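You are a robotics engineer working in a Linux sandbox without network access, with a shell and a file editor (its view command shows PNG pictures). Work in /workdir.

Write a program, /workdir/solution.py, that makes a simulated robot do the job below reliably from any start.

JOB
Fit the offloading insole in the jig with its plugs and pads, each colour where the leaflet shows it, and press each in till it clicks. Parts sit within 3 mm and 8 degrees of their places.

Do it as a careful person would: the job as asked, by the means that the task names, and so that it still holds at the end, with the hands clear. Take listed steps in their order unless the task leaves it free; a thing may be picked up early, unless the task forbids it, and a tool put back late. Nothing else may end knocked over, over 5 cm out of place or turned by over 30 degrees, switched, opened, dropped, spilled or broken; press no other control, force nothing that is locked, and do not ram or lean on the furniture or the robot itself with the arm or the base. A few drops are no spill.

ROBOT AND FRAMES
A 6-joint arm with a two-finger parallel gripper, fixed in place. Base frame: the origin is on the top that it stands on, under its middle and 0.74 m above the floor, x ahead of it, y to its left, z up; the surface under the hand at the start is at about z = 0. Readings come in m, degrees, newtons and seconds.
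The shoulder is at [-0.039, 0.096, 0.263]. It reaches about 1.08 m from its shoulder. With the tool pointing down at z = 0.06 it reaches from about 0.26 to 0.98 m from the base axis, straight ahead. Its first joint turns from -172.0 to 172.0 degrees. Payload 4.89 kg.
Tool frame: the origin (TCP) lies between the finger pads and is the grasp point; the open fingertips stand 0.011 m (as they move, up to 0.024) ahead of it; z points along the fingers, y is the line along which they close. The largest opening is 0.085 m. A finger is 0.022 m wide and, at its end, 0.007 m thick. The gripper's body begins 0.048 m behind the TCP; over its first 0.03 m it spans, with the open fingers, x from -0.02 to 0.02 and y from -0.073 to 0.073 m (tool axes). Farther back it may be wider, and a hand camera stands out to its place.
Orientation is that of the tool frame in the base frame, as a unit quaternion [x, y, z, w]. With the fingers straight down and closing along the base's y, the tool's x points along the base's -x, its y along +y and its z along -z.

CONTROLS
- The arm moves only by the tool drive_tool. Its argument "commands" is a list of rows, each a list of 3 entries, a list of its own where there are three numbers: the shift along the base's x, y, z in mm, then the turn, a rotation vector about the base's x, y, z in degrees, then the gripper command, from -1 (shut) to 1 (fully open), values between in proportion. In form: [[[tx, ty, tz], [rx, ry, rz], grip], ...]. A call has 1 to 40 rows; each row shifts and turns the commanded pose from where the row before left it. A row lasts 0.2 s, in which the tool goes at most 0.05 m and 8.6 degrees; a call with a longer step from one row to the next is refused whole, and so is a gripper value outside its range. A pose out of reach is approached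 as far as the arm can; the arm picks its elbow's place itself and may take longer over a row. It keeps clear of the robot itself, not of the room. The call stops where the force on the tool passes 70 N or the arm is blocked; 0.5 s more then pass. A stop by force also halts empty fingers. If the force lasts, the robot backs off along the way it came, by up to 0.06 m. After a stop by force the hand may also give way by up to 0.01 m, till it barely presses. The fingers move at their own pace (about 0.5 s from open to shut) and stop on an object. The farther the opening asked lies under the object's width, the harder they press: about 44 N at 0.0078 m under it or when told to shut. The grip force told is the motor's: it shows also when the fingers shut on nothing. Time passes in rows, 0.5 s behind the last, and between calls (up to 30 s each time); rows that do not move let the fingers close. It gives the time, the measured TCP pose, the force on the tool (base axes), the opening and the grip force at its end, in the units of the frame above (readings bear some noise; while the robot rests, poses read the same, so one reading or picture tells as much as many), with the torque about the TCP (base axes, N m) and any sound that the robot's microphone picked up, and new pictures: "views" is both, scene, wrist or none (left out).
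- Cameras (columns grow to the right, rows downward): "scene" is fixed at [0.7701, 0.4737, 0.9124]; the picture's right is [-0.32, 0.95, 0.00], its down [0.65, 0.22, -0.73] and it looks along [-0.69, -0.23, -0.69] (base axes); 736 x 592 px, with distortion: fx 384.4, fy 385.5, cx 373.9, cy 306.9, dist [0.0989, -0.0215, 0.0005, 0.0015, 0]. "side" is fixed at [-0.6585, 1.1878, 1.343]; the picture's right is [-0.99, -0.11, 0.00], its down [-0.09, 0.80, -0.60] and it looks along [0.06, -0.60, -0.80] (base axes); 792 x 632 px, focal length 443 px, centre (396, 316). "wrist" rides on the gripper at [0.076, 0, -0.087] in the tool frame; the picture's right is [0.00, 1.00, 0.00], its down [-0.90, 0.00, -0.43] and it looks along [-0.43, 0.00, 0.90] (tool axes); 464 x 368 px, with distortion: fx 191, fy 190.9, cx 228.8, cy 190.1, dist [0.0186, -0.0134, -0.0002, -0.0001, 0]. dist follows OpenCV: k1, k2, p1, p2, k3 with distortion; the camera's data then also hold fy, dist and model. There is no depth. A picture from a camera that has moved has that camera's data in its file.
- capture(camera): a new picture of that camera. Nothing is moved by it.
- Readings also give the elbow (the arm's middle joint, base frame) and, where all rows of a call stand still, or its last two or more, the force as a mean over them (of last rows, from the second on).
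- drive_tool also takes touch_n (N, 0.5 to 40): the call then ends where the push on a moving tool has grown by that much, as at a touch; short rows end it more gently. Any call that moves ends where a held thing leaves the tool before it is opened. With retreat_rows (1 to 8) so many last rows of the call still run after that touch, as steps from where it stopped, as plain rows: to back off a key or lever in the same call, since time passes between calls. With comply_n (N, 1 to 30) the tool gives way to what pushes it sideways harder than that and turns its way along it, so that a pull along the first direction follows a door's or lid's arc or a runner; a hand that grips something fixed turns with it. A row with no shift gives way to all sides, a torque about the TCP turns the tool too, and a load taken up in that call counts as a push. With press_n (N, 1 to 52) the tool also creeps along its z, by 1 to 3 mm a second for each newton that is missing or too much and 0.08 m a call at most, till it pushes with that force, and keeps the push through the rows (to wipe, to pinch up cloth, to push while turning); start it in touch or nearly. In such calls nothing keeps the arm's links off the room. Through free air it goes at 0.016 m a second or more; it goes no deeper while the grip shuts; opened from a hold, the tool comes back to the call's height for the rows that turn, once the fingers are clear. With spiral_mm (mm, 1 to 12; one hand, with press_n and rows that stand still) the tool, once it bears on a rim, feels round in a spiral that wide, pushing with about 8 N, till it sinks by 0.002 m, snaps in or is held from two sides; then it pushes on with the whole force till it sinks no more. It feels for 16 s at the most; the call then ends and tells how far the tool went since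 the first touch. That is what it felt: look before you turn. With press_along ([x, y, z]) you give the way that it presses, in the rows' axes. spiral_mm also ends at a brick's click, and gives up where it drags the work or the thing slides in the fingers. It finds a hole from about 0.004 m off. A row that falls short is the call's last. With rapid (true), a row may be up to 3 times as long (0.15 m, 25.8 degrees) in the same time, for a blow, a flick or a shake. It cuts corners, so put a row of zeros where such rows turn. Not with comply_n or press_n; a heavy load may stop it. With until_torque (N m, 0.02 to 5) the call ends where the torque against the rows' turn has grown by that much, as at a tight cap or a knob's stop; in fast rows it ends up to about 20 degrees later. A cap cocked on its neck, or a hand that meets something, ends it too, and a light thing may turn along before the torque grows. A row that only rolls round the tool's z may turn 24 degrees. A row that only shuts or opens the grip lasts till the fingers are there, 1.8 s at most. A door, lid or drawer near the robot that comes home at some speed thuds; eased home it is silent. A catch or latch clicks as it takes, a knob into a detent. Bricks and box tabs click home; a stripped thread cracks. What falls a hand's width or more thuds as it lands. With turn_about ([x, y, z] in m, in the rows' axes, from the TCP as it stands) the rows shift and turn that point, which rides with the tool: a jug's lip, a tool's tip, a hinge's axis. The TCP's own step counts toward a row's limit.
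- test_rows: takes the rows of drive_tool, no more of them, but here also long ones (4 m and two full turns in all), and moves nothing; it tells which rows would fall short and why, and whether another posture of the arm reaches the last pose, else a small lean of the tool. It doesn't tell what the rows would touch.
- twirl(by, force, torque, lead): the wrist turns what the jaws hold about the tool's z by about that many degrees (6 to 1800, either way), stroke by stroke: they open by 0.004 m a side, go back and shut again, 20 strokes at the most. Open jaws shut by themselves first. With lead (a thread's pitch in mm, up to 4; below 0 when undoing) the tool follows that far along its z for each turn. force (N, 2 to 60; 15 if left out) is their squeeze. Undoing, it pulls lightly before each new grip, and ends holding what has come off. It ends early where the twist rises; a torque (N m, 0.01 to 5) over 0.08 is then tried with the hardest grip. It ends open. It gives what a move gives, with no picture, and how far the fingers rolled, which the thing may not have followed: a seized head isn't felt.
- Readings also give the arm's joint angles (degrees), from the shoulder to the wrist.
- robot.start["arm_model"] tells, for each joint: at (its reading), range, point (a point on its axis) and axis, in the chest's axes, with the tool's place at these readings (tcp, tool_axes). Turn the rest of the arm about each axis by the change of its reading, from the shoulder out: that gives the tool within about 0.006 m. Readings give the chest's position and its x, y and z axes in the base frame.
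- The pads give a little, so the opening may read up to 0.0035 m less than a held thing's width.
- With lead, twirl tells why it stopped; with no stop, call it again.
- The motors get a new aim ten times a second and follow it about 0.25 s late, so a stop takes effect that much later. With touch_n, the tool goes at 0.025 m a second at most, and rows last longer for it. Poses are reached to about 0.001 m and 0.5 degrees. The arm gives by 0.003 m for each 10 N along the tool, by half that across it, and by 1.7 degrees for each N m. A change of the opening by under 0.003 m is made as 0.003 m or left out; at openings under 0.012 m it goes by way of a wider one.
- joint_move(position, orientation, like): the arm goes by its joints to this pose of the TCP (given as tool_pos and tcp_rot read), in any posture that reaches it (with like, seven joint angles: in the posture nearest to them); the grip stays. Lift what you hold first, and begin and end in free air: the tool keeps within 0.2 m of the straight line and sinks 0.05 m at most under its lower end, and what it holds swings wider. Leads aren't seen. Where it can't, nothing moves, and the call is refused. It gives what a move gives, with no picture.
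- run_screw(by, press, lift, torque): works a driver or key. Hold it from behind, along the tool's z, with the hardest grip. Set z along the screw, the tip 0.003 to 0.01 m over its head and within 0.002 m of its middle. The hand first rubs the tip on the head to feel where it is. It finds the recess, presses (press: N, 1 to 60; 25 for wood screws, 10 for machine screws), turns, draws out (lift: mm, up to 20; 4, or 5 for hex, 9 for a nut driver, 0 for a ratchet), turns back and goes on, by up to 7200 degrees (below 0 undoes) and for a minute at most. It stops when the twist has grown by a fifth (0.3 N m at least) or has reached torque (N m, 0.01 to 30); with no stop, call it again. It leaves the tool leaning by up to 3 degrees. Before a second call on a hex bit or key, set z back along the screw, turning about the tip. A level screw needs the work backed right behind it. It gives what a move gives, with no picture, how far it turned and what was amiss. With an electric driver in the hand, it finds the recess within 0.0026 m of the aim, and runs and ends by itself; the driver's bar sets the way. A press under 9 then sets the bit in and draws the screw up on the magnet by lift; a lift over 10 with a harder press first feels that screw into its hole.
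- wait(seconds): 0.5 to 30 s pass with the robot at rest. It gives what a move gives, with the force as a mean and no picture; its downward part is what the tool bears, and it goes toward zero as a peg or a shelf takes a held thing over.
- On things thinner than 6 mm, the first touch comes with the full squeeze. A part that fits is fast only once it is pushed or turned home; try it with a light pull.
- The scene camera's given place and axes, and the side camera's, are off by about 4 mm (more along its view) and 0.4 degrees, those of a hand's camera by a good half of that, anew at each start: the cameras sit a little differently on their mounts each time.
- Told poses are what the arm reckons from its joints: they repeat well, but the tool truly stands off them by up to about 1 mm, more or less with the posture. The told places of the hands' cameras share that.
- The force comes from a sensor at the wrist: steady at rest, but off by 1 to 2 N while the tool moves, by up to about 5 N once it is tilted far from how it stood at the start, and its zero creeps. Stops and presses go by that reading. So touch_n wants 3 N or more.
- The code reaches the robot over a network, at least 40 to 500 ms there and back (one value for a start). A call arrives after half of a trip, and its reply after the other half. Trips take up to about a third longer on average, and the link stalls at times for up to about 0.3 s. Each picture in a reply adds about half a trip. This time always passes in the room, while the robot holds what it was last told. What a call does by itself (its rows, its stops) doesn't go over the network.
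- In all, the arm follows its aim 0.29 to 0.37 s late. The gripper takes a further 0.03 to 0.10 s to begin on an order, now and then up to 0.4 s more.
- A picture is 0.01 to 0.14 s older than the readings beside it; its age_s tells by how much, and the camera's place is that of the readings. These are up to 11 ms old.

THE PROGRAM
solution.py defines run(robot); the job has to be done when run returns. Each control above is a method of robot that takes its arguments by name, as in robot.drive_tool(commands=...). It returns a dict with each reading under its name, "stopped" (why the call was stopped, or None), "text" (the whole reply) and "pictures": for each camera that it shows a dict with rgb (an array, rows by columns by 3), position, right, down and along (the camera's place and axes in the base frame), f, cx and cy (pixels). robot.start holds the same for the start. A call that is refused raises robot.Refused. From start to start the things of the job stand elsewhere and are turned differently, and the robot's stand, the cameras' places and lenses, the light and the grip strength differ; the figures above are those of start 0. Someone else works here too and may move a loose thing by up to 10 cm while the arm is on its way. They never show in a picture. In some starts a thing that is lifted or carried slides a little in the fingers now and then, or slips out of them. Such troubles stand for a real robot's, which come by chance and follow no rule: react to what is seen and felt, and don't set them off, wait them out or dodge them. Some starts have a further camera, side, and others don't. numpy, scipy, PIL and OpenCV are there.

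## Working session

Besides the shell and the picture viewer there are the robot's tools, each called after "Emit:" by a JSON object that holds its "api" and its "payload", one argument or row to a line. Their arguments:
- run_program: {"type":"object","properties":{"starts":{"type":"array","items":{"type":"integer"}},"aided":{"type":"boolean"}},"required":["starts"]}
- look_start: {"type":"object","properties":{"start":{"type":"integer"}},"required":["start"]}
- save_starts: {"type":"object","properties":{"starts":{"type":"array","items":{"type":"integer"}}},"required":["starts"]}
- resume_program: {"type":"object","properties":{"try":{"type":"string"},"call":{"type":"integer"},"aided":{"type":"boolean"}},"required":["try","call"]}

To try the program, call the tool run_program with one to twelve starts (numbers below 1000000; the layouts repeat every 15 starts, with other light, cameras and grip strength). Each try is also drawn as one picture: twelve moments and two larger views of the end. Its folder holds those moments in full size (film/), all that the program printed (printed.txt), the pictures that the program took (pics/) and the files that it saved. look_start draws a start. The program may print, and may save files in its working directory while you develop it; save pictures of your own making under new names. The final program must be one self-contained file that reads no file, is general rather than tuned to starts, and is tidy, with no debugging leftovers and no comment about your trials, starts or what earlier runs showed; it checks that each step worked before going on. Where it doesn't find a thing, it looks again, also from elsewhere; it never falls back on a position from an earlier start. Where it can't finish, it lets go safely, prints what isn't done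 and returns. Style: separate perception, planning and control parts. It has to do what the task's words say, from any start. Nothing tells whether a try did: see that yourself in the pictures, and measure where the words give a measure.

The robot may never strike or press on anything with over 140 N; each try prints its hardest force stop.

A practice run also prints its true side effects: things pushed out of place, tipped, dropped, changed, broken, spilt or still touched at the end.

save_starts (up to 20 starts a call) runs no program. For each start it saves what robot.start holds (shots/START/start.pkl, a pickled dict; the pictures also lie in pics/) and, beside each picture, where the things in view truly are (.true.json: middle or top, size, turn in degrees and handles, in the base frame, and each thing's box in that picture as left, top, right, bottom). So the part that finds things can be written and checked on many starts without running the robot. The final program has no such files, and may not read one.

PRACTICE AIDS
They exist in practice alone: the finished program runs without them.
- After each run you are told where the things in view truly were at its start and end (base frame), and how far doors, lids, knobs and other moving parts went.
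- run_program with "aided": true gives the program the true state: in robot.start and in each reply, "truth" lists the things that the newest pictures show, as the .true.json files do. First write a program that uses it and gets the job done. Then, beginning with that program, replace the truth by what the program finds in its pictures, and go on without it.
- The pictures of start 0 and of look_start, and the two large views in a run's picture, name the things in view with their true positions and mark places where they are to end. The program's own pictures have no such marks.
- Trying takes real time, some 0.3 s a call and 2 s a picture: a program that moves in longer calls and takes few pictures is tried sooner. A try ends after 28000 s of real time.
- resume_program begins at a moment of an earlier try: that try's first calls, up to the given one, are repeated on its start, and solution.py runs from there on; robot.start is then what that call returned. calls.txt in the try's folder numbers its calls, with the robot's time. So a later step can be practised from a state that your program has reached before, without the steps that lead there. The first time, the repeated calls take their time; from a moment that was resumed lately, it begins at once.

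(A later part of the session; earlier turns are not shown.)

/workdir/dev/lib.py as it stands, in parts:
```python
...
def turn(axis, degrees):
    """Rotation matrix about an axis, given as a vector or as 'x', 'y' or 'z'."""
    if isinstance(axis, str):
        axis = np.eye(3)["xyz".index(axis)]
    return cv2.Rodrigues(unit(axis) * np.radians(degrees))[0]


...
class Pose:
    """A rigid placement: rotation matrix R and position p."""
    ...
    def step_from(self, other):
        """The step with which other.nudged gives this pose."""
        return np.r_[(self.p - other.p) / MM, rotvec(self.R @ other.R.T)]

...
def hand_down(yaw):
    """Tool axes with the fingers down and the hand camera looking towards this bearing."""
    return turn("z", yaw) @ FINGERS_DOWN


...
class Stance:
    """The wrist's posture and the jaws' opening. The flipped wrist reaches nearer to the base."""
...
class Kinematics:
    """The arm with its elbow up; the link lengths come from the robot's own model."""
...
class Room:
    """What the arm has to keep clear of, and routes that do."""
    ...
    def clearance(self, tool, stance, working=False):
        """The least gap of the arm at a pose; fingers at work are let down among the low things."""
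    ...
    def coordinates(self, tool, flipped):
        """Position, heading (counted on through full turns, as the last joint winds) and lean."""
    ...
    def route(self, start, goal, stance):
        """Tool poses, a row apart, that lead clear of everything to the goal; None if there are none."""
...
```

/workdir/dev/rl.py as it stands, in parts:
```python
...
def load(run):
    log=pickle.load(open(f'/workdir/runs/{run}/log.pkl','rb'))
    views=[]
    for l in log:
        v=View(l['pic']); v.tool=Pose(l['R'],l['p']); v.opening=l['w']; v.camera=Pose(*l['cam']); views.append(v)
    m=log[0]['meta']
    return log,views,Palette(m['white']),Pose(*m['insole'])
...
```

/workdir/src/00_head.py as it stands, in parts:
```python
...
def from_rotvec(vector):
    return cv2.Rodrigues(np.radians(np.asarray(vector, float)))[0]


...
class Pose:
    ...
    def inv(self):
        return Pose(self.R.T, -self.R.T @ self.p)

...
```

```bash
cd /workdir; cut -c1-230 runs/010_start0/printed.txt | grep -v "way up" | head -150
```

```text
[   0.0 #  0] search 0.61 [0.22 0.24 0.02] -90
[   3.3 #  1] search 0.77 [0.22 0.23 0.02] -90
[  22.4 #  5] calibrate [ 2.24  2.12 -2.97  0.19 -0.05  0.29] [220.94 229.71  22.88] -90.28
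[  22.4 #  5] white [229.17 169.22 135.22]
[  27.3 #  6] leaflet None
[  28.8 #  7] leaflet None
[  28.8 #  7] flip to True
[  47.9 #  8] leaflet (array([436.81, 216.48,  -0.  ]), np.float64(-90.2))
[  47.9 #  8] colours ['red', 'red', 'yellow', 'blue', 'blue', 'yellow']
[  47.9 #  8]   no route go [365.07  89.49 221.95] lean 45 dip 45 head -0 [258.99 -69.49 224.04] lean 0 dip -0 head -90 Stance(flipped=True, opening=0.026)
[  62.8 # 10]   no route go [ 228.68 -241.18  224.26] lean 0 dip -0 head -120 [261.08 360.54 201.39] lean 15 dip -15 head -90 Stance(flipped=True, opening=0.026)
[  62.8 # 10]   no route go [ 228.68 -241.18  224.26] lean 0 dip -0 head -120 [261.22 349.26 258.28] lean 15 dip -15 head -90 Stance(flipped=True, opening=0.026)
[  70.9 # 12] sightings red(0.262,-0.039)d0.1 yellow(0.245,0.083)d2.2 yellow(0.185,-0.051)d0.3 blue(0.326,-0.200)d0.3 purple(0.305,-0.145)d0.0 teal(0.385,-0.205)d0.0 yellow(0.225,0.375)d2.1 blue(0.188,0.499)d0.4 pink(0.375,0.432)d
[  83.9 # 15]   no route go [214.5  25.6  76.1] lean 16 dip 15 head 157 [293.72  13.03  55.71] lean 30 dip 30 head 60 Stance(flipped=True, opening=0.026)
[  88.4 # 16] fit red [262.84 -38.14  13.65] yaw 57.8 tilt 0.0 misfit 0.45 low 8.1
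[ 105.8 # 18]   grip asked 10.0 reads 14.1 force 19
[ 110.8 # 19]   held [-1.53 -0.19 -0.03 -0.   -0.04 -0.17] misfit 1.07 seen 16 insole [ 0.19 -0.06  0.21 -0.03]
[ 110.8 # 19]   aim lag [-0.74 -1.09 -0.65  0.03 -0.47  0.04]
[ 113.7 # 19]   entry [ 0.69  1.12 -0.3 ] [0.1, -1.1, 9.7]
[ 116.9 # 19]   entry [ 0.99  2.02 -0.2 ] [0.4, -0.5, 9.3]
[ 120.2 # 19]   entry [ 0.79 -0.18 -2.8 ] [0.0, 0.1, 0.1]
[ 127.6 # 19]   feel in bed_in short 3.6 [-0.4, -0.4, 1.4]
[ 130.1 # 19]    ['heard: snap'] [-0.2, -0.7, 17.0] z 48.3
big toe: the red part clicked in
[ 131.8 # 19] flip to False
[ 156.4 # 23] fit red [192.51 632.83  13.49] yaw 80.4 tilt 0.0 misfit 0.42 low 8.0
[ 170.1 # 24]   no direct plan
[ 170.1 # 24]   move [192.51 632.83  33.29] lean 0 dip -0 head 20 -> [282.2 479.4  32.9] lean 0 dip -0 head 20 w 14.0 open 24.0 flipped False hold [ 0.   0.  19.8] result tilt 0
[ 182.7 # 24]   grip asked 10.0 reads 14.1 force 20
[ 190.8 # 24]   feel in put_down short 1.1 [0.1, -0.5, 0.9]
[ 193.8 # 24] flip to True
[ 212.7 # 28] fit red [280.77 480.4   13.6 ] yaw 140.2 tilt 0.0 misfit 0.35 low 8.1
[ 224.7 # 28]   grip asked 10.0 reads 14.1 force 19
[ 230.0 # 29]   held [-1.15 -0.11  0.03  0.    0.05 -0.62] misfit 0.56 seen 21 insole [0.21 0.02 0.25 0.23]
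[ 230.0 # 29]   aim lag [-0.15 -1.34 -0.28  0.1   0.44  0.03]
[ 232.9 # 29]   entry [-0.09  0.86 -0.77] [0.2, -1.4, 8.9]
[ 236.2 # 29]   entry [ 0.61  2.86 -0.17] [0.7, -0.5, 10.0]
[ 239.5 # 29]   entry [ 0.01  0.66 -3.67] [0.1, -0.1, 0.1]
[ 246.4 # 29]   feel in bed_in short 3.6 [-0.4, -0.2, 0.8]
[ 248.9 # 29]    ['heard: snap'] [1.0, 0.2, 15.0] z 48.4
first ball: the red part clicked in
[ 250.5 # 29] flip to False
[ 274.9 # 32] flip to True
[ 292.8 # 33] fit yellow [184.85 -52.15  14.36] yaw -112.4 tilt 0.0 misfit 1.50 low 8.9
[ 298.4 # 34]   no direct plan
[ 298.4 # 34]   move [194.46 -50.87  34.78] lean 10 dip 10 head -172 -> [289.31 -19.32  34.55] lean 10 dip 10 head -172 w 14.0 open 24.0 flipped True hold [-6.   0.  21.8] result tilt 0
second ball: the arm didn't get there (None); trying again
[ 308.4 # 34] flip to False
[ 331.9 # 37] flip to True
[ 350.6 # 38] fit yellow [184.93 -52.13  14.07] yaw 67.2 tilt 0.0 misfit 1.53 low 8.6
[ 356.1 # 39]   no direct plan
[ 356.1 # 39]   move [189.53 -51.55  35.58] lean 20 dip -20 head 7 -> [284.3  -20.02  35.33] lean 20 dip -20 head 7 w 14.0 open 24.0 flipped True hold [-3.   0.  21.8] result tilt 0
[ 364.0 # 39]   grip asked 10.0 reads 10.1 force 0
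[ 365.3 # 39]   grip asked 24.0 reads 23.9 force 0
second ball: the yellow part wasn't gripped; trying again
[ 366.5 # 39] flip to False
second ball: the arm didn't get there (None); trying again
[ 374.0 # 39] flip to False
[ 393.3 # 42] flip to True
[ 411.6 # 43] fit yellow [185.04 -51.92  14.2 ] yaw -172.1 tilt 0.0 misfit 1.58 low 8.7
[ 428.8 # 45]   no direct plan
[ 428.8 # 45]   move [191.27 -54.45  35.09] lean 10 dip 10 head 158 -> [285.94 -23.13  34.59] lean 10 dip 10 head 158 w 16.2 open 26.2 flipped True hold [-3.    0.   21.74] result tilt 0
[ 441.1 # 45]   grip asked 12.2 reads 12.0 force 0
[ 442.3 # 45]   grip asked 26.2 reads 26.0 force 0
second ball: the yellow part wasn't gripped; trying again
[ 443.5 # 45] flip to False
second ball: the arm didn't get there (None); trying again
[ 449.3 # 45] flip to False
[ 468.6 # 48] flip to True
[ 486.6 # 49] fit yellow [184.76 -52.17  13.96] yaw -111.9 tilt 0.0 misfit 1.59 low 8.5
[ 511.5 # 52]   no direct plan
[ 511.5 # 52]   move [189.04 -53.89  35.41] lean 20 dip -20 head -22 -> [283.98 -22.32  35.27] lean 20 dip -20 head -22 w 16.2 open 26.2 flipped True hold [-3.   -0.   21.74] result tilt 0
[ 520.8 # 52]   grip asked 12.2 reads 12.0 force 0
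[ 522.0 # 52]   grip asked 26.2 reads 26.0 force 0
second ball: the yellow part wasn't gripped; trying again
[ 523.2 # 52] flip to False
[ 523.2 # 52]   no route go [198.56 -57.71  63.6 ] lean 20 dip -20 head -22 [129.66 394.02 180.  ] lean 0 dip -0 head 150 Stance(flipped=True, opening=0.026)
second ball: there is no clear route; trying again
[ 523.2 # 52] flip to False
[ 523.2 # 52]   no route go [198.56 -57.71  63.6 ] lean 20 dip -20 head -22 [129.66 394.02 180.  ] lean 0 dip -0 head 150 Stance(flipped=True, opening=0.026)
second ball: there is no clear route; trying again
[ 523.2 # 52] flip to False
[ 523.2 # 52]   no route go [198.56 -57.71  63.6 ] lean 20 dip -20 head -22 [129.66 394.02 180.  ] lean 0 dip -0 head 150 Stance(flipped=True, opening=0.026)
second ball: there is no clear route; trying again
[ 523.2 # 52] flip to False
[ 523.2 # 52]   no route go [198.56 -57.71  63.6 ] lean 20 dip -20 head -22 [129.66 394.02 180.  ] lean 0 dip -0 head 150 Stance(flipped=True, opening=0.026)
second ball: there is no clear route; trying again
[ 523.2 # 52] flip to False
[ 523.2 # 52]   no route go [198.56 -57.71  63.6 ] lean 20 dip -20 head -22 [129.66 394.02 180.  ] lean 0 dip -0 head 150 Stance(flipped=True, opening=0.026)
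second ball: there is no clear route; trying again
[ 523.2 # 52] flip to False
[ 523.2 # 52]   no route go [198.56 -57.71  63.6 ] lean 20 dip -20 head -22 [129.66 394.02 180.  ] lean 0 dip -0 head 150 Stance(flipped=True, opening=0.026)
second ball: there is no clear route; trying again
[ 523.2 # 52] flip to False
[ 523.2 # 52]   no route go [198.56 -57.71  63.6 ] lean 20 dip -20 head -22 [129.66 394.02 180.  ] lean 0 dip -0 head 150 Stance(flipped=True, opening=0.026)
second ball: there is no clear route; trying again
[ 523.2 # 52] flip to False
[ 523.2 # 52]   no route go [198.56 -57.71  63.6 ] lean 20 dip -20 head -22 [129.66 394.02 180.  ] lean 0 dip -0 head 150 Stance(flipped=True, opening=0.026)
second ball: there is no clear route; trying again
second ball: the yellow part could not be fitted
[ 523.2 # 52] flip to False
[ 523.2 # 52]   no route go [198.56 -57.71  63.6 ] lean 20 dip -20 head -22 [129.66 394.02 180.  ] lean 0 dip -0 head 150 Stance(flipped=True, opening=0.026)
fifth ball: there is no clear route; trying again
[ 523.2 # 52] flip to False
[ 523.2 # 52]   no route go [198.56 -57.71  63.6 ] lean 20 dip -20 head -22 [129.66 394.02 180.  ] lean 0 dip -0 head 150 Stance(flipped=True, opening=0.026)
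fifth ball: there is no clear route; trying again
[ 523.2 # 52] flip to False
[ 523.2 # 52]   no route go [198.56 -57.71  63.6 ] lean 20 dip -20 head -22 [129.66 394.02 180.  ] lean 0 dip -0 head 150 Stance(flipped=True, opening=0.026)
fifth ball: there is no clear route; trying again
[ 523.2 # 52] flip to False
[ 523.2 # 52]   no route go [198.56 -57.71  63.6 ] lean 20 dip -20 head -22 [129.66 394.02 180.  ] lean 0 dip -0 head 150 Stance(flipped=True, opening=0.026)
fifth ball: there is no clear route; trying again
[ 523.2 # 52] flip to False
[ 523.2 # 52]   no route go [198.56 -57.71  63.6 ] lean 20 dip -20 head -22 [129.66 394.02 180.  ] lean 0 dip -0 head 150 Stance(flipped=True, opening=0.026)
fifth ball: there is no clear route; trying again
[ 523.2 # 52] flip to False
[ 523.2 # 52]   no route go [198.56 -57.71  63.6 ] lean 20 dip -20 head -22 [129.66 394.02 180.  ] lean 0 dip -0 head 150 Stance(flipped=True, opening=0.026)
fifth ball: there is no clear route; trying again
[ 523.2 # 52] flip to False
[ 523.2 # 52]   no route go [198.56 -57.71  63.6 ] lean 20 dip -20 head -22 [129.66 394.02 180.  ] lean 0 dip -0 head 150 Stance(flipped=True, opening=0.026)
fifth ball: there is no clear route; trying again
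[ 523.2 # 52] flip to False
[ 523.2 # 52]   no route go [198.56 -57.71  63.6 ] lean 20 dip -20 head -22 [129.66 394.02 180.  ] lean 0 dip -0 head 150 Stance(flipped=True, opening=0.026)
fifth ball: there is no clear route; trying again
[ 523.2 # 52] flip to False
[ 523.2 # 52]   no route go [198.56 -57.71  63.6 ] lean 20 dip -20 head -22 [129.66 394.02 180.  ] lean 0 dip -0 head 150 Stance(flipped=True, opening=0.026)
fifth ball: there is no clear route; trying again
[ 523.2 # 52] flip to False
[ 523.2 # 52]   no route go [198.56 -57.71  63.6 ] lean 20 dip -20 head -22 [129.66 394.02 180.  ] lean 0 dip -0 head 150 Stance(flipped=True, opening=0.026)
fifth ball: there is no clear route; trying again
[ 523.2 # 52] flip to False
[ 523.2 # 52]   no route go [198.56 -57.71  63.6 ] lean 20 dip -20 head -22 [129.66 394.02 180.  ] lean 0 dip -0 head 150 Stance(flipped=True, opening=0.026)
fifth ball: there is no clear route; trying again
[ 523.2 # 52] flip to False
[ 523.2 # 52]   no route go [198.56 -57.71  63.6 ] lean 20 dip -20 head -22 [129.66 394.02 180.  ] lean 0 dip -0 head 150 Stance(flipped=True, opening=0.026)
fifth ball: there is no clear route; trying again
[ 523.2 # 52] flip to False
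[ 523.2 # 52]   no route go [198.56 -57.71  63.6 ] lean 20 dip -20 head -22 [129.66 394.02 180.  ] lean 0 dip -0 head 150 Stance(flipped=True, opening=0.026)
fifth ball: there is no clear route; trying again
[ 523.2 # 52] flip to False
[ 523.2 # 52]   no route go [198.56 -57.71  63.6 ] lean 20 dip -20 head -22 [129.66 394.02 180.  ] lean 0 dip -0 head 150 Stance(flipped=True, opening=0.026)
fifth ball: there is no clear route; trying again
fifth ball: the yellow part could not be fitted
[ 523.2 # 52]   no route go [198.56 -57.71  63.6 ] lean 20 dip -20 head -22 [250.48 471.72 104.  ] lean 0 dip -0 head -22 Stance(flipped=True, opening=0.026)
[ 523.2 # 52]   no route go [198.56 -57.71  63.6 ] lean 20 dip -20 head -22 [229.62 444.44 104.  ] lean 0 dip -0 head -52 Stance(flipped=True, opening=0.026)
[ 523.2 # 52]   no route go [198.56 -57.71  63.6 ] lean 20 dip -20 head -22 [254.9  505.78 104.  ] lean 0 dip -0 head 8 Stance(flipped=True, opening=0.026)
[ 523.2 # 52]   no route go [198.56 -57.71  63.6 ] lean 20 dip -20 head -22 [197.91 431.25 104.  ] lean 0 dip -0 head -82 Stance(flipped=True, opening=0.026)
third ball: there is no free viewpoint; trying again
third ball: there is no free viewpoint; trying again
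third ball: there is no free viewpoint; trying again
```

```bash
cd /workdir && cut -c1-200 runs/010_start0/printed.txt | grep -v "way up\|no route\|flip to\|no clear\|no free view" | sed -n '62,135p'; echo; cut -c1-200 runs/010_start8/printed.txt | grep  "held\|entry\|aim lag\|trying\|STOP\|no route" | head -70
```

```text
fourth ball: the blue part could not be fitted
[ 564.4 # 56] fit pink [374.83 431.85  13.13] yaw -0.5 tilt 27.8 misfit 0.64 low 0.3
[ 564.4 # 56]   move [374.33 422.74  30.44] lean 28 dip 28 head 82 -> [332.2  479.1   32.67] lean 0 dip -0 head 82 w 35.7 open 45.7 flipped True hold [ 0.    0.   19.57] result tilt 0
[ 580.5 # 56]   grip asked 31.7 reads 35.7 force 16
[ 587.9 # 56]   feel in put_down short 3.3 [0.6, 0.2, 0.2]
[ 606.9 # 60] fit pink [332.92 477.63  13.49] yaw 116.2 tilt 0.0 misfit 0.28 low 8.0
[ 614.5 # 60]   grip asked 31.7 reads 35.9 force 17
[ 619.2 # 61]   held [ 0.37 -0.41 -0.07 -0.01 -1.44 -0.01] misfit 1.09 seen 63 insole [-0.02  0.05  0.58  0.35]
[ 619.2 # 61]   aim lag [ 0.22 -0.92  0.03  0.39 -0.2   0.08]
[ 622.1 # 61]   entry [-0.16  0.8  -0.37] [0.8, -0.9, 8.7]
[ 625.4 # 61]   entry [-0.96  0.4  -0.87] [1.9, -1.0, 6.8]
[ 628.6 # 61]   entry [ 0.54  1.   -0.77] [1.0, -3.4, 6.6]
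[ 631.9 # 61]   entry [-0.46  1.2  -0.27] [2.6, -3.4, 8.7]
[ 635.2 # 61]   entry [-0.26 -0.3  -1.57] [0.1, 1.4, 7.3]
[ 638.5 # 61]   entry [-2.26  0.   -0.47] [1.5, -1.6, 8.6]
[ 641.8 # 61]   entry [ 1.44  1.4  -0.57] [0.6, -0.8, 8.0]
heel: the part doesn't enter its pocket; trying again
[ 650.6 # 61]   feel in put_down short 2.5 [0.6, -0.1, 0.1]
[ 670.6 # 65] fit pink [362.15 330.35   5.66] yaw -6.3 tilt 0.0 misfit 0.61 low 0.2
[ 678.1 # 65]   grip asked 31.7 reads 35.7 force 17
[ 682.6 # 66]   held [-0.08 -0.1  -0.13  0.02 -2.04  0.16] misfit 1.04 seen 63 insole [-0.08  0.21  0.38  0.26]
[ 682.6 # 66]   aim lag [-0.31  0.63  0.31  0.12  0.04  0.26]
[ 685.5 # 66]   entry [ 0.02  0.15 -1.27] [-0.6, -0.2, 6.9]
[ 688.8 # 66]   entry [ 0.02 -0.85 -4.07] [0.7, 0.0, -0.4]
[ 696.0 # 66]   feel in bed_in short 3.8 [0.9, 0.1, 0.1]
[ 702.1 # 66]    ['heard: snap'] [0.6, 0.6, 37.5] z 48.2
heel: the pink part clicked in
[ 717.2 # 70] fit purple [ 305.28 -144.84   13.87] yaw 36.4 tilt 4.2 misfit 0.57 low 7.8
[ 717.2 # 70]   move [ 288.02 -156.52   34.46] lean 4 dip -0 head 26 -> [261.7  -30.96  34.37] lean 0 dip -0 head 26 w 18.7 open 28.7 flipped True hold [-20.72   1.33  20.67] result tilt 0
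[ 728.2 # 70]   grip asked 14.7 reads 18.5 force 17
[ 735.7 # 70]   feel in put_down short 0.8 [0.8, 0.0, 0.0]
[ 754.3 # 74] fit purple [281.22 -21.51  13.7 ] yaw 34.3 tilt 0.0 misfit 0.80 low 8.2
[ 763.0 # 74]   grip asked 14.7 reads 18.5 force 16
[ 770.3 # 75]   held [ 0.28  0.28 -0.01  0.01 -0.38  0.49] misfit 0.30 seen 22 insole [ 0.14 -0.64  0.17  0.09]
[ 770.3 # 75]   aim lag [ 0.09  0.19 -1.12  0.36 -0.03 -0.01]
[ 773.2 # 75]   entry [-0.06 -0.53 -2.15] [1.4, 0.1, 1.5]
[ 781.0 # 75]   feel in bed_in short 3.5 [1.2, -0.3, 1.2]
[ 784.7 # 75]    ['heard: snap'] [2.4, 0.2, 21.6] z 50.4
side wedge: the purple part clicked in
[ 820.7 # 79] fit green [398.5  648.08  13.69] yaw -132.7 tilt 0.0 misfit 0.33 low 8.2
[ 831.1 # 79]   grip asked 19.6 reads 23.5 force 17
[ 837.2 # 80]   held [-3.41 -0.42  0.15 -0.05  2.68  0.05] misfit 0.46 seen 72 insole [ 0.15 -0.57  0.1   0.08]
arch: the part has shifted in the fingers; trying again
[ 844.0 # 80]   feel in put_down short 3.5 [1.5, -0.4, 0.4]
[ 856.7 # 84] fit green [358.75 282.68   5.49] yaw -90.6 tilt 0.0 misfit 0.21 low -0.0
[ 865.7 # 84]   grip asked 19.6 reads 23.5 force 17
[ 870.0 # 85]   held [ 0.24 -0.29  0.07 -0.01  0.26  0.06] misfit 0.32 seen 72 insole [-0.06 -0.38  0.32  0.08]
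[ 870.0 # 85]   aim lag [-0.44  0.38 -0.84 -0.16 -0.25 -0.22]
[ 872.9 # 85]   entry [ 0.13  0.02 -3.28] [1.0, 0.3, -0.8]
[ 880.2 # 85]   feel in bed_in short 3.5 [0.6, -0.1, 3.2]
[ 881.6 # 85]    ['heard: snap'] [1.1, 0.2, 1.9] z 54.9
arch: the green part clicked in
[ 896.3 # 89] fit orange [244.85 624.06  13.61] yaw -140.4 tilt 0.0 misfit 1.35 low 8.1
[ 896.3 # 89]   no direct plan
[ 896.3 # 89]   move [246.44 616.15  33.38] lean 0 dip -0 head -84 -> [283.79 471.49  32.87] lean 0 dip -0 head -84 w 15.0 open 25.0 flipped False hold [ 8.03 -0.73 19.77] result tilt 0
[ 911.0 # 89]   grip asked 11.0 reads 14.7 force 17
toe bar: the arm didn't get there (None); trying again
[ 953.0 # 93] fit orange [285.24 479.96  13.55] yaw -143.6 tilt 0.0 misfit 0.84 low 8.1
[ 962.4 # 93]   grip asked 11.0 reads 14.1 force 19
[ 968.2 # 94]   held [ 2.24  0.22  0.01  0.   -0.21  1.39] misfit 0.06 seen 28 insole [-0.1  -0.59  0.15  0.25]
toe bar: the part has shifted in the fingers; trying again
[ 975.1 # 94]   feel in put_down short 3.0 [0.9, 0.4, 0.6]
[ 988.0 # 98] fit orange [359.96 127.49   5.7 ] yaw -91.6 tilt 0.0 misfit 0.57 low 0.2
[ 998.3 # 98]   grip asked 11.0 reads 14.5 force 20
[1002.9 # 99]   held [-1.59  0.19 -0.03  0.01 -0.29  2.74] misfit 0.58 seen 21 insole [-0.37 -0.85  0.16  0.24]
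[1002.9 # 99]   aim lag [ 1.59 -0.77  0.65  0.17 -0.21  0.27]
[1005.7 # 99]   entry [-1.76  0.74 -2.62] [2.4, -0.2, 3.9]
[1011.7 # 99]   feel in bed_in short 8.0 [1.5, 0.4, 0.3]
[1015.1 # 99]   feel in bed_in short 8.4 [1.3, 0.1, -0.8]
[1018.6 # 99]   feel in bed_in short 7.7 [1.3, 0.2, 0.7]
[1022.0 # 99]   feel in bed_in short 7.9 [0.9, 0.5, 0.5]
[1025.4 # 99]   feel in bed_in short 7.7 [1.8, 0.7, 0.8]
[1028.9 # 99]   feel in bed_in short 7.6 [0.7, 0.5, 0.3]
toe bar: the part lies askew on its pocket; trying again

[ 124.3 # 18]   held [-0.29 -0.48  0.   -0.01 -0.06 -0.3 ] misfit 0.57 seen 18 insole [-0.09 -0.3  -0.02  0.02]
[ 124.3 # 18]   aim lag [-0.27  0.63  0.69 -0.1  -0.08 -0.22]
[ 128.2 # 18]   entry [ 0.11 -0.55 -3.81] [-0.1, 0.2, 0.2]
[ 191.8 # 24]   held [-0.25 -0.28  0.01  0.   -0.03 -0.62] misfit 0.54 seen 27 insole [ 0.08 -0.24  0.    0.17]
[ 191.8 # 24]   aim lag [-1.95 -0.71 -0.26 -0.01 -0.13 -0.3 ]
[ 195.2 # 24]   entry [2.27 0.51 1.17] [-2.8, 1.3, 13.4]
[ 199.2 # 24]   entry [2.97 0.81 1.27] [-2.7, 0.0, 13.1]
[ 203.5 # 24]   entry [1.37 0.51 0.57] [-0.2, 3.0, 12.4]
[ 207.1 # 24]   entry [ 3.07 -0.59  0.67] [-2.3, 0.3, 13.3]
[ 210.8 # 24]   entry [ 1.37  1.31 -3.53] [-0.5, 0.6, 0.6]
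second ball: the yellow part wasn't gripped; trying again
second ball: the arm didn't get there (None); trying again
second ball: the yellow part wasn't gripped; trying again
second ball: the arm didn't get there (None); trying again
[ 381.3 # 38]   no route <genexpr> [217.98   9.28  60.51] lean 45 dip 45 head 119 [206.64 -62.44  64.7 ] lean 10 dip -10 head -39 Stance(flipped=True, opening=np.float64(0.023994970525156527))
second ball: the arm didn't get there (None); trying again
[ 426.9 # 43]   no route <genexpr> [237.76   5.05  49.5 ] lean 45 dip 45 head 91 [209.32 -63.92  64.22] lean 10 dip -10 head -37 Stance(flipped=True, opening=np.float64(0.023994970525156534))
[ 509.8 # 50]   held [-0.59 -0.13 -0.05 -0.01 -0.04  0.5 ] misfit 0.95 seen 26 insole [-0.61 -0.29 -0.17  0.08]
[ 509.8 # 50]   aim lag [-0.4  -2.08 -0.24  0.26 -0.24 -0.24]
[ 513.6 # 50]   entry [0.1  1.91 0.09] [-0.5, 0.1, 8.8]
[ 517.3 # 50]   entry [1.   2.81 0.09] [0.2, 0.1, 8.9]
[ 521.0 # 50]   entry [ 0.1   0.51 -2.61] [1.3, -0.7, 2.5]
[ 579.7 # 55]   held [-1.84 -0.25 -0.04  0.   -0.01 -0.46] misfit 0.86 seen 23 insole [-0.5  -0.03  0.03  0.08]
[ 579.7 # 55]   aim lag [ 0.2  -1.1  -1.05  0.19  0.13 -0.22]
[ 583.3 # 55]   entry [ 0.26  0.46 -0.76] [-1.5, -0.4, 6.6]
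[ 587.0 # 55]   entry [ 1.06  1.86 -0.76] [-0.7, -0.3, 9.3]
[ 590.8 # 55]   entry [-0.14  0.36 -3.16] [0.0, 0.8, 0.0]
third ball: the arm didn't get there (None); trying again
[ 683.6 # 65]   held [-0.14 -0.41 -0.01 -0.01 -0.06 -0.21] misfit 0.48 seen 18 insole [-0.6   0.11 -0.02  0.02]
[ 683.6 # 65]   aim lag [ 0.04 -0.28 -0.17  0.12  0.04 -0.24]
[ 687.1 # 65]   entry [-0.02  0.38 -2.35] [0.4, 0.5, 1.0]
[ 725.0 # 70]   held [ 0.45 -0.54 -0.01 -0.01 -0.05  0.1 ] misfit 1.12 seen 22 insole [-0.67 -0.03 -0.1   0.09]
[ 725.0 # 70]   aim lag [-1.14  0.39 -0.17  0.13  0.15 -0.27]
[ 728.7 # 70]   entry [1.07 0.36 0.87] [-3.1, 2.0, 14.7]
[ 732.6 # 70]   entry [ 0.97  0.36 -2.33] [-1.2, 1.7, 0.0]
[ 837.3 # 80]   held [-0.61 -0.21 -0.16  0.01 -2.29  0.23] misfit 1.26 seen 82 insole [-0.78  0.31 -0.22  0.12]
[ 837.3 # 80]   aim lag [ 0.91 -0.36 -0.16  0.12  0.24  0.03]
[ 840.8 # 80]   entry [-0.91  0.83  0.11] [-0.9, -0.3, 8.4]
[ 844.5 # 80]   entry [-2.01 -0.17  0.11] [-1.4, -0.7, 8.6]
[ 848.3 # 80]   entry [-0.11  0.63 -0.39] [-0.1, -3.1, 8.8]
[ 852.0 # 80]   entry [-2.31  1.83  0.21] [-2.1, -0.8, 11.4]
[ 855.8 # 80]   entry [-0.01  0.23 -2.39] [2.1, 2.8, 3.8]
heel: the part lies askew on its pocket; trying again
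[ 959.9 # 85]   held [-0.29  0.32 -0.01  0.01 -0.09  0.88] misfit 3.79 seen 8 insole [ 0.4  -0.25  0.02 -0.31]
side wedge: the part has shifted in the fingers; trying again
[1008.8 # 90]   held [-0.95  0.29  0.02  0.02  0.27  0.26] misfit 0.57 seen 20 insole [ 0.48 -0.27 -0.11 -0.28]
[1008.8 # 90]   aim lag [-0.49  0.8   1.8  -0.16  0.26 -0.25]
[1012.5 # 90]   entry [ 0.3  -1.07 -0.35] [-1.2, 0.8, 12.8]
[1016.3 # 90]   entry [-0.4  -1.17 -0.35] [-0.7, 0.3, 12.1]
[1020.1 # 90]   entry [ 1.2  -0.47 -0.75] [-2.0, -0.2, 13.8]
[1023.8 # 90]   entry [-0.2  -0.17 -2.35] [0.4, 0.5, 9.1]
[1027.5 # 90]   entry [ 0.6  -1.67 -0.75] [-1.7, 0.1, 13.3]
[1031.3 # 90]   entry [-1.5  -1.27 -2.25] [-1.8, 3.4, 10.0]
[1035.1 # 90]   entry [ 2.    0.13 -0.95] [-1.2, -0.9, 12.7]
side wedge: the part doesn't enter its pocket; trying again
[1086.2 # 95]   held [ 0.19  0.65 -0.04  0.06 -0.37  1.28] misfit 0.27 seen 78 insole [ 0.14 -0.71  0.12 -0.1 ]
[1086.2 # 95]   aim lag [ 1.69 -0.49  0.95 -0.21  0.28  0.02]
[1089.9 # 95]   entry [-1.49 -0.43 -3.5 ] [1.0, 0.1, 4.6]
[1142.1 #100]   held [ 0.6  -0.02 -0.03  0.04 -1.13 -0.32] misfit 0.31 seen 79 insole [ 0.34 -0.38  0.11 -0.1 ]
[1142.1 #100]   aim lag [-0.65 -0.02 -0.62  0.36 -0.18 -0.27]
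[1145.7 #100]   entry [ 0.21 -0.19 -1.31] [-1.6, 0.7, 5.9]
[1149.5 #100]   entry [-0.19 -0.39 -1.21] [-1.1, 1.7, 5.7]
[1153.4 #100]   entry [ 1.71  0.81 -0.81] [-2.4, 0.4, 8.4]
[1157.2 #100]   entry [-0.19  0.31 -2.01] [0.8, -0.1, 2.2]
[1207.0 #105]   held [-0.69  0.62 -0.08  0.03 -1.32 -3.27] misfit 1.80 seen 37 insole [ 1.1  -0.48  0.09 -0.13]
toe bar: the part has shifted in the fingers; trying again
[1254.6 #110]   held [-0.28  0.46 -0.04  0.02 -0.89 -1.56] misfit 1.89 seen 34 insole [ 0.84 -0.68 -0.04 -0.12]
toe bar: the part has shifted in the fingers; trying again
[1302.2 #115]   held [ 0.14  0.89 -0.06  0.05 -1.22 -2.63] misfit 1.65 seen 37 insole [ 0.94 -0.77 -0.22 -0.14]
toe bar: the part has shifted in the fingers; trying again
```

```bash
cd /workdir && cat > solution.py <<'E'
import numpy as np
from scipy.spatial.transform import Rotation as Ro
np.set_printoptions(precision=1,suppress=True,linewidth=200)
def run(robot):
    p=np.array(robot.start['tool_pos'])*1000; R=Ro.from_quat(robot.start['tcp_rot'])
    def d(tag,rows,g=0.0,show=False,**k):
        nonlocal p,R
        r=robot.drive_tool(commands=[[list(map(float,x[:3])),list(map(float,x[3:] or [0,0,0])),g] for x in rows],**k)
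        for x in rows: p=p+x[:3]; R=Ro.from_rotvec(x[3:] or [0,0,0],degrees=True)*R
        print(tag, 'err',np.array(r['tool_pos'])*1000-p,(Ro.from_quat(r['tcp_rot'])*R.inv()).as_rotvec(degrees=True),r['stopped'])
        if show: print(r['text'])
    print(p)
    d('zero',[[0,0,0]],show=True)
    for i in range(2):
        d('x40*3',[[40,0,0]]*3); d('zero',[[0,0,0]]); d('y30',[[0,30,0]]);  d('z8*2',[[0,0,-8]]*2); d('z1.5*4',[[0,0,-1.5]]*4)
        d('-x+rot',[[-10,0,0,0,0,7]]*12); d('zero',[[0,0,0]]); d('y-30',[[0,-30,0]]); d('z22',[[0,0,11]]*2)
        d('rot back',[[0,0,0,0,0,-7]]*12); d('tilt',[[0,0,0,6,3,0]]*4);d('tilt back',[[0,0,0,-6,-3,0]]*4)
        d('grip',[[0,0,0]],g=-.5); d('grip',[[0,0,0]],g=0.)
    for i in range(6): d('x.7',[[.7,0,0]])
    for i in range(4): d('y2.3',[[0,2.3,0]])
    for i in range(4): d('y-5.3',[[0,-5.3,0]])
    for i in range(4): d('x-15.3',[[-15.3,0,0]])
    for i in range(3): d('feel',[[0,0,-4]]*3+[[0,0,-1]]*5,touch_n=5); d('up',[[0,0,8.5]]*2)
    d('x3',[[3.3,0,0],[0,0,0],[0,0,0]]);d('y',[[0,3.3,0],[0,0,0],[0,0,0]]);d('z',[[0,0,3.3],[0,0,0],[0,0,0]])
    d('far',[[-40,-20,0]]*30,show=True)
E
```

```text
(no output)
```

Emit:
{"api": "run_program", "payload": {
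  "starts": [0]
}}

```text
start 0: the program ran to its end; ended at 82 s after 57 calls; force stops 0; side effects: none; picture: runs/011_start0/film.png
truly, at the start (base frame, m): heel plug middle [0.375, 0.432, 0.013], turned -105.0 degrees; arch pad middle [0.398, 0.647, 0.016], turned -133.0 degrees; side wedge middle [0.304, -0.144, 0.014], turned 37.0 degrees; forefoot dome middle [0.383, -0.205, 0.015], turned 71.0 degrees; toe bar middle [0.245, 0.624, 0.014], turned -140.0 degrees; soft plug middle [0.263, -0.038, 0.013], turned 58.0 degrees; medium plug middle [0.289, 0.59, 0.013], turned -65.0 degrees; firm plug middle [0.326, -0.199, 0.013], turned -157.0 degrees; firm plug middle [0.189, 0.498, 0.013], turned -78.0 degrees; medium plug middle [0.185, -0.052, 0.013], turned -110.0 degrees; soft plug middle [0.192, 0.633, 0.013], turned -159.0 degrees; offloading insole middle [0.221, 0.23, 0.017], turned -90.0 degrees; insole jig middle [0.225, 0.23, 0.01], turned -90.0 degrees; insole left board middle [0.263, 0.574, 0.004], turned -93.0 degrees; insole leaflet middle [0.537, 0.215, 0.133], turned -90.0 degrees
truly, at the end (base frame, m): heel plug middle [0.375, 0.432, 0.013], turned -105.0 degrees; arch pad middle [0.398, 0.647, 0.016], turned -133.0 degrees; side wedge middle [0.304, -0.144, 0.014], turned 37.0 degrees; forefoot dome middle [0.383, -0.205, 0.015], turned 71.0 degrees; toe bar middle [0.245, 0.624, 0.014], turned -140.0 degrees; soft plug middle [0.263, -0.038, 0.013], turned 58.0 degrees; medium plug middle [0.289, 0.59, 0.013], turned -65.0 degrees; firm plug middle [0.326, -0.199, 0.013], turned -157.0 degrees; firm plug middle [0.189, 0.498, 0.013], turned -78.0 degrees; medium plug middle [0.185, -0.052, 0.013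], turned -110.0 degrees; soft plug middle [0.192, 0.633, 0.013], turned -159.0 degrees; offloading insole middle [0.221, 0.23, 0.017], turned -90.0 degrees; insole jig middle [0.225, 0.23, 0.01], turned -90.0 degrees; insole left board middle [0.263, 0.574, 0.004], turned -93.0 degrees
[-0.3  0.9  0.9] [ 0.2 -0.1  0.2] None
x40*3 err [ 0.  -0.5  0.3] [0.2 0.  0.2] None
zero err [-0.4 -0.4  0.2] [ 0.2 -0.1  0.2] None
y30 err [-0.2  0.5  0.2] [ 0.1 -0.1  0.2] None
z8*2 err [-0.6  0.4  0. ] [ 0.1 -0.1  0.2] None
z1.5*4 err [-0.4  0.3  0.1] [ 0.2 -0.1  0.2] None
-x+rot err [-0.3  0.1  0.2] [ 0.2 -0.1 -0.2] None
zero err [-0.2  0.1  0.3] [ 0.2 -0.  -0.2] None
y-30 err [ 0.   0.2 -0.1] [ 0.2 -0.1 -0. ] None
z22 err [-0.5 -0.2  0. ] [-0.  -0.2  0.2] None
rot back err [-0.4 -0.1 -0.2] [ 0.  -0.1  0.2] None
tilt err [-0.4  0.3  0.3] [0.1 0.1 0.2] None
tilt back err [0.  1.  0.4] [0.1 0.2 0.2] None
grip err [0.  0.9 0.4] [0.1 0.2 0.2] None
grip err [0.  1.  0.4] [0.1 0.2 0.2] None
x.7 err [-0.5  0.   0.4] [0.1 0.2 0.2] None
x.7 err [-0.2  0.1  0.2] [0.1 0.2 0.2] None
x.7 err [0.1 0.5 0.1] [0.1 0.2 0.2] None
x.7 err [-0.5  0.6  0.1] [0.1 0.2 0.2] None
x.7 err [0.  0.  0.3] [0.1 0.2 0.2] None
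x.7 err [0.3 0.3 0.3] [0.1 0.2 0.2] None
y2.3 err [ 0.1  0.3 -0.2] [0.1 0.2 0.2] None
y2.3 err [-0.5 -0.2 -0.1] [0.1 0.2 0.2] None
y2.3 err [-0.4  0.2  0. ] [0.1 0.2 0.2] None
y2.3 err [-0.2  0.1  0.2] [0.1 0.2 0.2] None
y-5.3 err [-0.7 -0.2 -0.4] [0.1 0.2 0.2] None
y-5.3 err [ 0.   0.3 -0.2] [0.1 0.2 0.3] None
y-5.3 err [-0.2  0.1 -0.5] [0.1 0.2 0.2] None
y-5.3 err [ 0.3  0.5 -0.4] [0.1 0.2 0.2] None
x-15.3 err [-0.3  0.   0.5] [0.1 0.1 0.2] None
x-15.3 err [-0.3  0.   0. ] [0.1 0.1 0.2] None
x-15.3 err [-0.2  0.2  0.3] [0.1 0.1 0.2] None
x-15.3 err [0.  0.3 0.2] [0.1 0.1 0.2] None
feel err [-0.1  0.7 -0.1] [0.1 0.2 0.2] None
up err [-0.1  0.3  0.2] [0.1 0.2 0.2] None
feel err [ 0.2  0.5 -0.2] [0.1 0.2 0.2] None
up err [0.1 0.7 0. ] [0.1 0.2 0.2] None
feel err [0.3 0.7 0.1] [0.1 0.2 0.2] None
up err [-0.6  0.2  0.2] [0.1 0.2 0.2] None
x3 err [-0.6  0.4  0.2] [0.1 0.2 0.2] None
y err [0.1 0.3 0.2] [0.1 0.2 0.2] None
z err [ 0.1  0.2 -0.1] [0.1 0.2 0.2] None
far err [1160.1  580.4   -0.4] [0.1 0.1 0.2] None
time: 81.6
tool_pos: [0.1627, 0.3659, 0.3075]
tcp_rot: [-0.002, 1.0, 0.001, -0.001]
force: [-0.1, 0.0, 0.0]
ft_torque: [0.0, -0.02, 0.01]
gripper_width: 0.0433
finger_force: 0.1
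joint angles: [53.5, -16.0, 0.0, 124.1, 108.1, 89.8, 53.3]
elbow: [-0.0149, -0.09, 0.6721]
out of reach, approached as far as the arm can: row 2 (row 2: the arm would meet the robot's body; short by 0.045 m and 0.0 degrees)
joints allow a turn about the tool's z of: [120.0, -220.0]
chest position: [0.0002, 0.0001, 0.263]
chest axes: [[1.0, 0.0, 0.0], [0.0, 1.0, 0.0], [0.0, 0.0, 1.0]]
```

```bash
cd /workdir
awk '$2>191 && $2<200' runs/010_start8/calls.txt | tr '\n' ';'; echo; awk '$2>290 && $2<312' runs/010_start0/calls.txt | tr '\n' ';'; cat > solution.py <<'E'
import numpy as np
def run(robot):
    g=2*(robot.start['gripper_width']-.004)/.085-1
    p0=np.array(robot.start['tool_pos']); print(p0, robot.start['force'], robot.start['gripper_width'])
    def d(s,show=False,**k):
        r=robot.drive_tool(commands=[[x,[0,0,0],g] for x in s],**k)
        print(r['time'],s[0],len(s),np.round((np.array(r['tool_pos'])-p0)*1000,1),r['tcp_rot'],r['force'],r['stopped'],r['gripper_width'])
        if show: print([l for l in r['text'].splitlines() if not l.startswith(('time','tool_pos','tcp_rot','force','ft_','gripper','finger','joint','elbow','chest'))])
    d([[0,0,3.5]])
    for k in range(4):
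        d([[0,0,0]]*2,show=True,press_n=8,spiral_mm=3)
        d([[0,0,4],[0,0,3]])
        d([[[1.5,0,0],[0,-1.8,0],[-1.2,1.2,0],[0,0,0]][k],[0,0,0]])
        d([[0,0,-1]]*2)
    d([[0,0,10]],views='wrist')
E
```

```text
71 191.8 s drive_tool;72 192.3 s capture;73 195.2 s drive_tool;74 196.7 s drive_tool;75 199.2 s drive_tool;
123 292.8 s drive_tool;124 293.0 s capture;125 298.4 s drive_tool;126 298.5 s capture;127 308.4 s drive_tool;
```

Emit:
{"api": "resume_program", "payload": {
  "try": "runs/010_start8",
  "call": 73
}}

```text
start 8: the program ran to its end; ended at 247 s after 18 calls; force stops 0; side effects: io hex5 is still touched; picture: runs/012_start8/film.png
truly, at the start (base frame, m): heel plug middle [0.713, 0.167, 0.012], turned 113.0 degrees; arch pad middle [0.757, 0.299, 0.016], turned -134.0 degrees; side wedge middle [0.28, -0.198, 0.014], turned 9.0 degrees; forefoot dome middle [0.239, -0.283, 0.015], turned -149.0 degrees; toe bar middle [0.655, 0.442, 0.014], turned 113.0 degrees; medium plug middle [0.838, 0.308, 0.013], turned 3.0 degrees; firm plug middle [0.371, -0.136, 0.013], turned 131.0 degrees; firm plug middle [0.581, 0.331, 0.013], turned -129.0 degrees; soft plug middle [0.695, 0.396, 0.013], turned -58.0 degrees; insole leaflet middle [0.633, -0.123, 0.133], turned -136.0 degrees; insole right board middle [0.224, -0.138, 0.004], turned -135.0 degrees; offloading insole middle [0.425, 0.112, 0.017], turned -135.0 degrees; insole jig middle [0.428, 0.11, 0.01], turned -135.0 degrees
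truly, at the end (base frame, m): heel plug middle [0.713, 0.167, 0.012], turned 113.0 degrees; arch pad middle [0.757, 0.299, 0.016], turned -134.0 degrees; side wedge middle [0.28, -0.198, 0.014], turned 9.0 degrees; forefoot dome middle [0.239, -0.283, 0.015], turned -149.0 degrees; toe bar middle [0.655, 0.442, 0.014], turned 113.0 degrees; soft plug middle [0.361, 0.013, 0.019], turned 44.0 degrees; medium plug middle [0.838, 0.308, 0.013], turned 3.0 degrees; firm plug middle [0.581, 0.331, 0.013], turned -129.0 degrees; soft plug middle [0.406, 0.043, 0.04], turned -75.0 degrees; offloading insole middle [0.425, 0.113, 0.017], turned -135.0 degrees; insole jig middle [0.428, 0.11, 0.01], turned -135.0 degrees; insole right board middle [0.224, -0.138, 0.004], turned -135.0 degrees; insole leaflet middle [0.633, -0.123, 0.133], turned -136.0 degrees; insole left board middle [0.687, 0.322, 0.004], turned -144.0 degrees
measured one']
204.9 [0, 0, 4] 2 [-2.7  0.8  0.8] [0.925, 0.38, 0.004, -0.002] [-0.6, -0.1, 0.1] None 0.014
206.4 [1.5, 0, 0] 2 [-0.8  0.6  0.7] [0.925, 0.38, 0.004, -0.002] [0.1, 0.0, 0.2] None 0.014
207.8 [0, 0, -1] 2 [-0.7  0.7 -1.2] [0.925, 0.38, 0.004, -0.002] [-0.4, -0.6, 0.8] None 0.014
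213.3 [0, 0, 0] 2 [-1.4 -0.1 -6.4] [0.925, 0.38, 0.002, -0.004] [-0.1, 0.3, 1.2] stopped in row 2: it sank and bears again, or is held from two sides; the commanded pose is now the measured one 0.014
['mean force: [-0.75, 1.27, 7.13]', 'the tool went since the first touch: [-0.0007, -0.0007, -0.0051]', 'stopped in row 2: it sank and bears again, or is held from two sides; the commanded pose is now the measured one']
214.8 [0, 0, 4] 2 [-1.4 -0.2  0.2] [0.925, 0.38, 0.002, -0.004] [-0.1, -0.3, 0.2] None 0.014
216.3 [0, -1.8, 0] 2 [-1.6 -1.5  0.9] [0.925, 0.38, 0.002, -0.004] [-0.1, -0.1, 0.0] None 0.014
217.7 [0, 0, -1] 2 [-1.6 -1.6 -1.3] [0.925, 0.38, 0.002, -0.004] [0.3, 0.0, 0.0] None 0.014
225.9 [0, 0, 0] 2 [-1.6  1.8 -6.2] [0.923, 0.385, 0.001, 0.002] [0.6, -0.7, 0.3] stopped in row 2: it sank and bears again, or is held from two sides; the commanded pose is now the measured one 0.014
['mean force: [-0.64, 0.48, 7.39]', 'the tool went since the first touch: [-0.0001, 0.0036, -0.0047]', 'stopped in row 2: it sank and bears again, or is held from two sides; the commanded pose is now the measured one']
227.3 [0, 0, 4] 2 [-1.5  2.3  0.8] [0.923, 0.385, 0.001, 0.002] [-0.1, -0.5, -0.2] None 0.014
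228.8 [-1.2, 1.2, 0] 2 [-2.3  3.1  0.8] [0.923, 0.385, 0.001, 0.002] [-0.2, -0.4, -0.6] None 0.014
230.2 [0, 0, -1] 2 [-2.1  3.2 -1.6] [0.923, 0.385, 0.001, 0.002] [0.1, -0.3, 0.1] None 0.014
240.4 [0, 0, 0] 2 [-0.7  1.6 -6.3] [0.925, 0.381, -0.005, 0.001] [0.1, -0.6, 0.8] stopped in row 2: it sank and bears again, or is held from two sides; the commanded pose is now the measured one 0.014
['mean force: [0.1, -0.24, 7.79]', 'the tool went since the first touch: [0.0018, -0.0016, -0.0047]', 'stopped in row 2: it sank and bears again, or is held from two sides; the commanded pose is now the measured one']
241.9 [0, 0, 4] 2 [-0.7  1.5  0. ] [0.924, 0.381, -0.006, 0.002] [-0.5, -0.4, -0.2] None 0.014
243.4 [0, 0, 0] 2 [-0.8  1.5  0. ] [0.924, 0.381, -0.006, 0.002] [-0.3, -0.3, -0.1] None 0.014
244.9 [0, 0, -1] 2 [-0.8  1.6 -1.2] [0.924, 0.381, -0.006, 0.002] [-0.1, 0.1, 0.2] None 0.014
246.2 [0, 0, 10] 1 [-1.   1.9  8.9] [0.925, 0.381, -0.005, 0.001] [-0.4, -0.5, -0.6] None 0.014
```

```bash
cd /workdir && cat dev/lib.py > solution.py && cat >> solution.py <<'E'

import pickle
def run(robot):
    st=robot.start
    model=pickle.load(open('/workdir/shots/0/start.pkl','rb')) if 'arm_model' not in st else st
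    room=Room(Kinematics(model))
    tool=Pose(Rotation.from_quat(st['tcp_rot']).as_matrix(),st['tool_pos'])
    print(tool.p, st['joint angles'])
    home=Pose(hand_down(100),[.32,-.05,.12])
    path=room.route(tool,home,Stance(True))
    rows=lambda a,path:[[list(map(float,s[:3])),list(map(float,s[3:])),-.4] for s in [y.step_from(x) for x,y in zip([a]+path,path)]]
    r=robot.drive_tool(commands=rows(tool,path)); print(r['joint angles'])
    out=[]
    for place in ([.185,-.052,.0135],[.2,.0,.0135],[.19,.1,.0135]):
      for heading in range(-180,180,30):
        line=[]
        for dip in (-30,-15,0,15,30,45):
            R=hand_down(heading)@turn('y',-dip)
            goal=Pose(R,np.array(place)-R[:,2]*.0215)
            c=room.clearance(goal,Stance(True),working=True)
            if c<-.03: line.append('   -    '); continue
            a,b=room.coordinates(home,True),room.coordinates(goal,True)
            mid=b.copy(); mid[:3]=a[:3]; low=b.copy(); low[0]=.3
            P=lambda c:Pose(from_rotvec([*c[4:],0])@hand_down(c[3]),c[:3])
            path=[P(c) for c in np.linspace(a,mid,5)[1:]]+[P(low)]+[P(c) for c in np.linspace(low,b,5)[1:]]
            t=robot.test_rows(commands=rows(home,path))
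            out.append((place,heading,dip,c,goal.R,goal.p,t['text']))
            line.append('%4.0f %s'%(c*1000,'no ' if 'short' in t['text'] and 'short by' in t['text'] else 'ok '))
        print(heading,' '.join(line))
    print(t.keys()); print(set(o[-1][:60] for o in out))
    pickle.dump(out,open('oracle.pkl','wb'))
E
```

```text
(no output)
```

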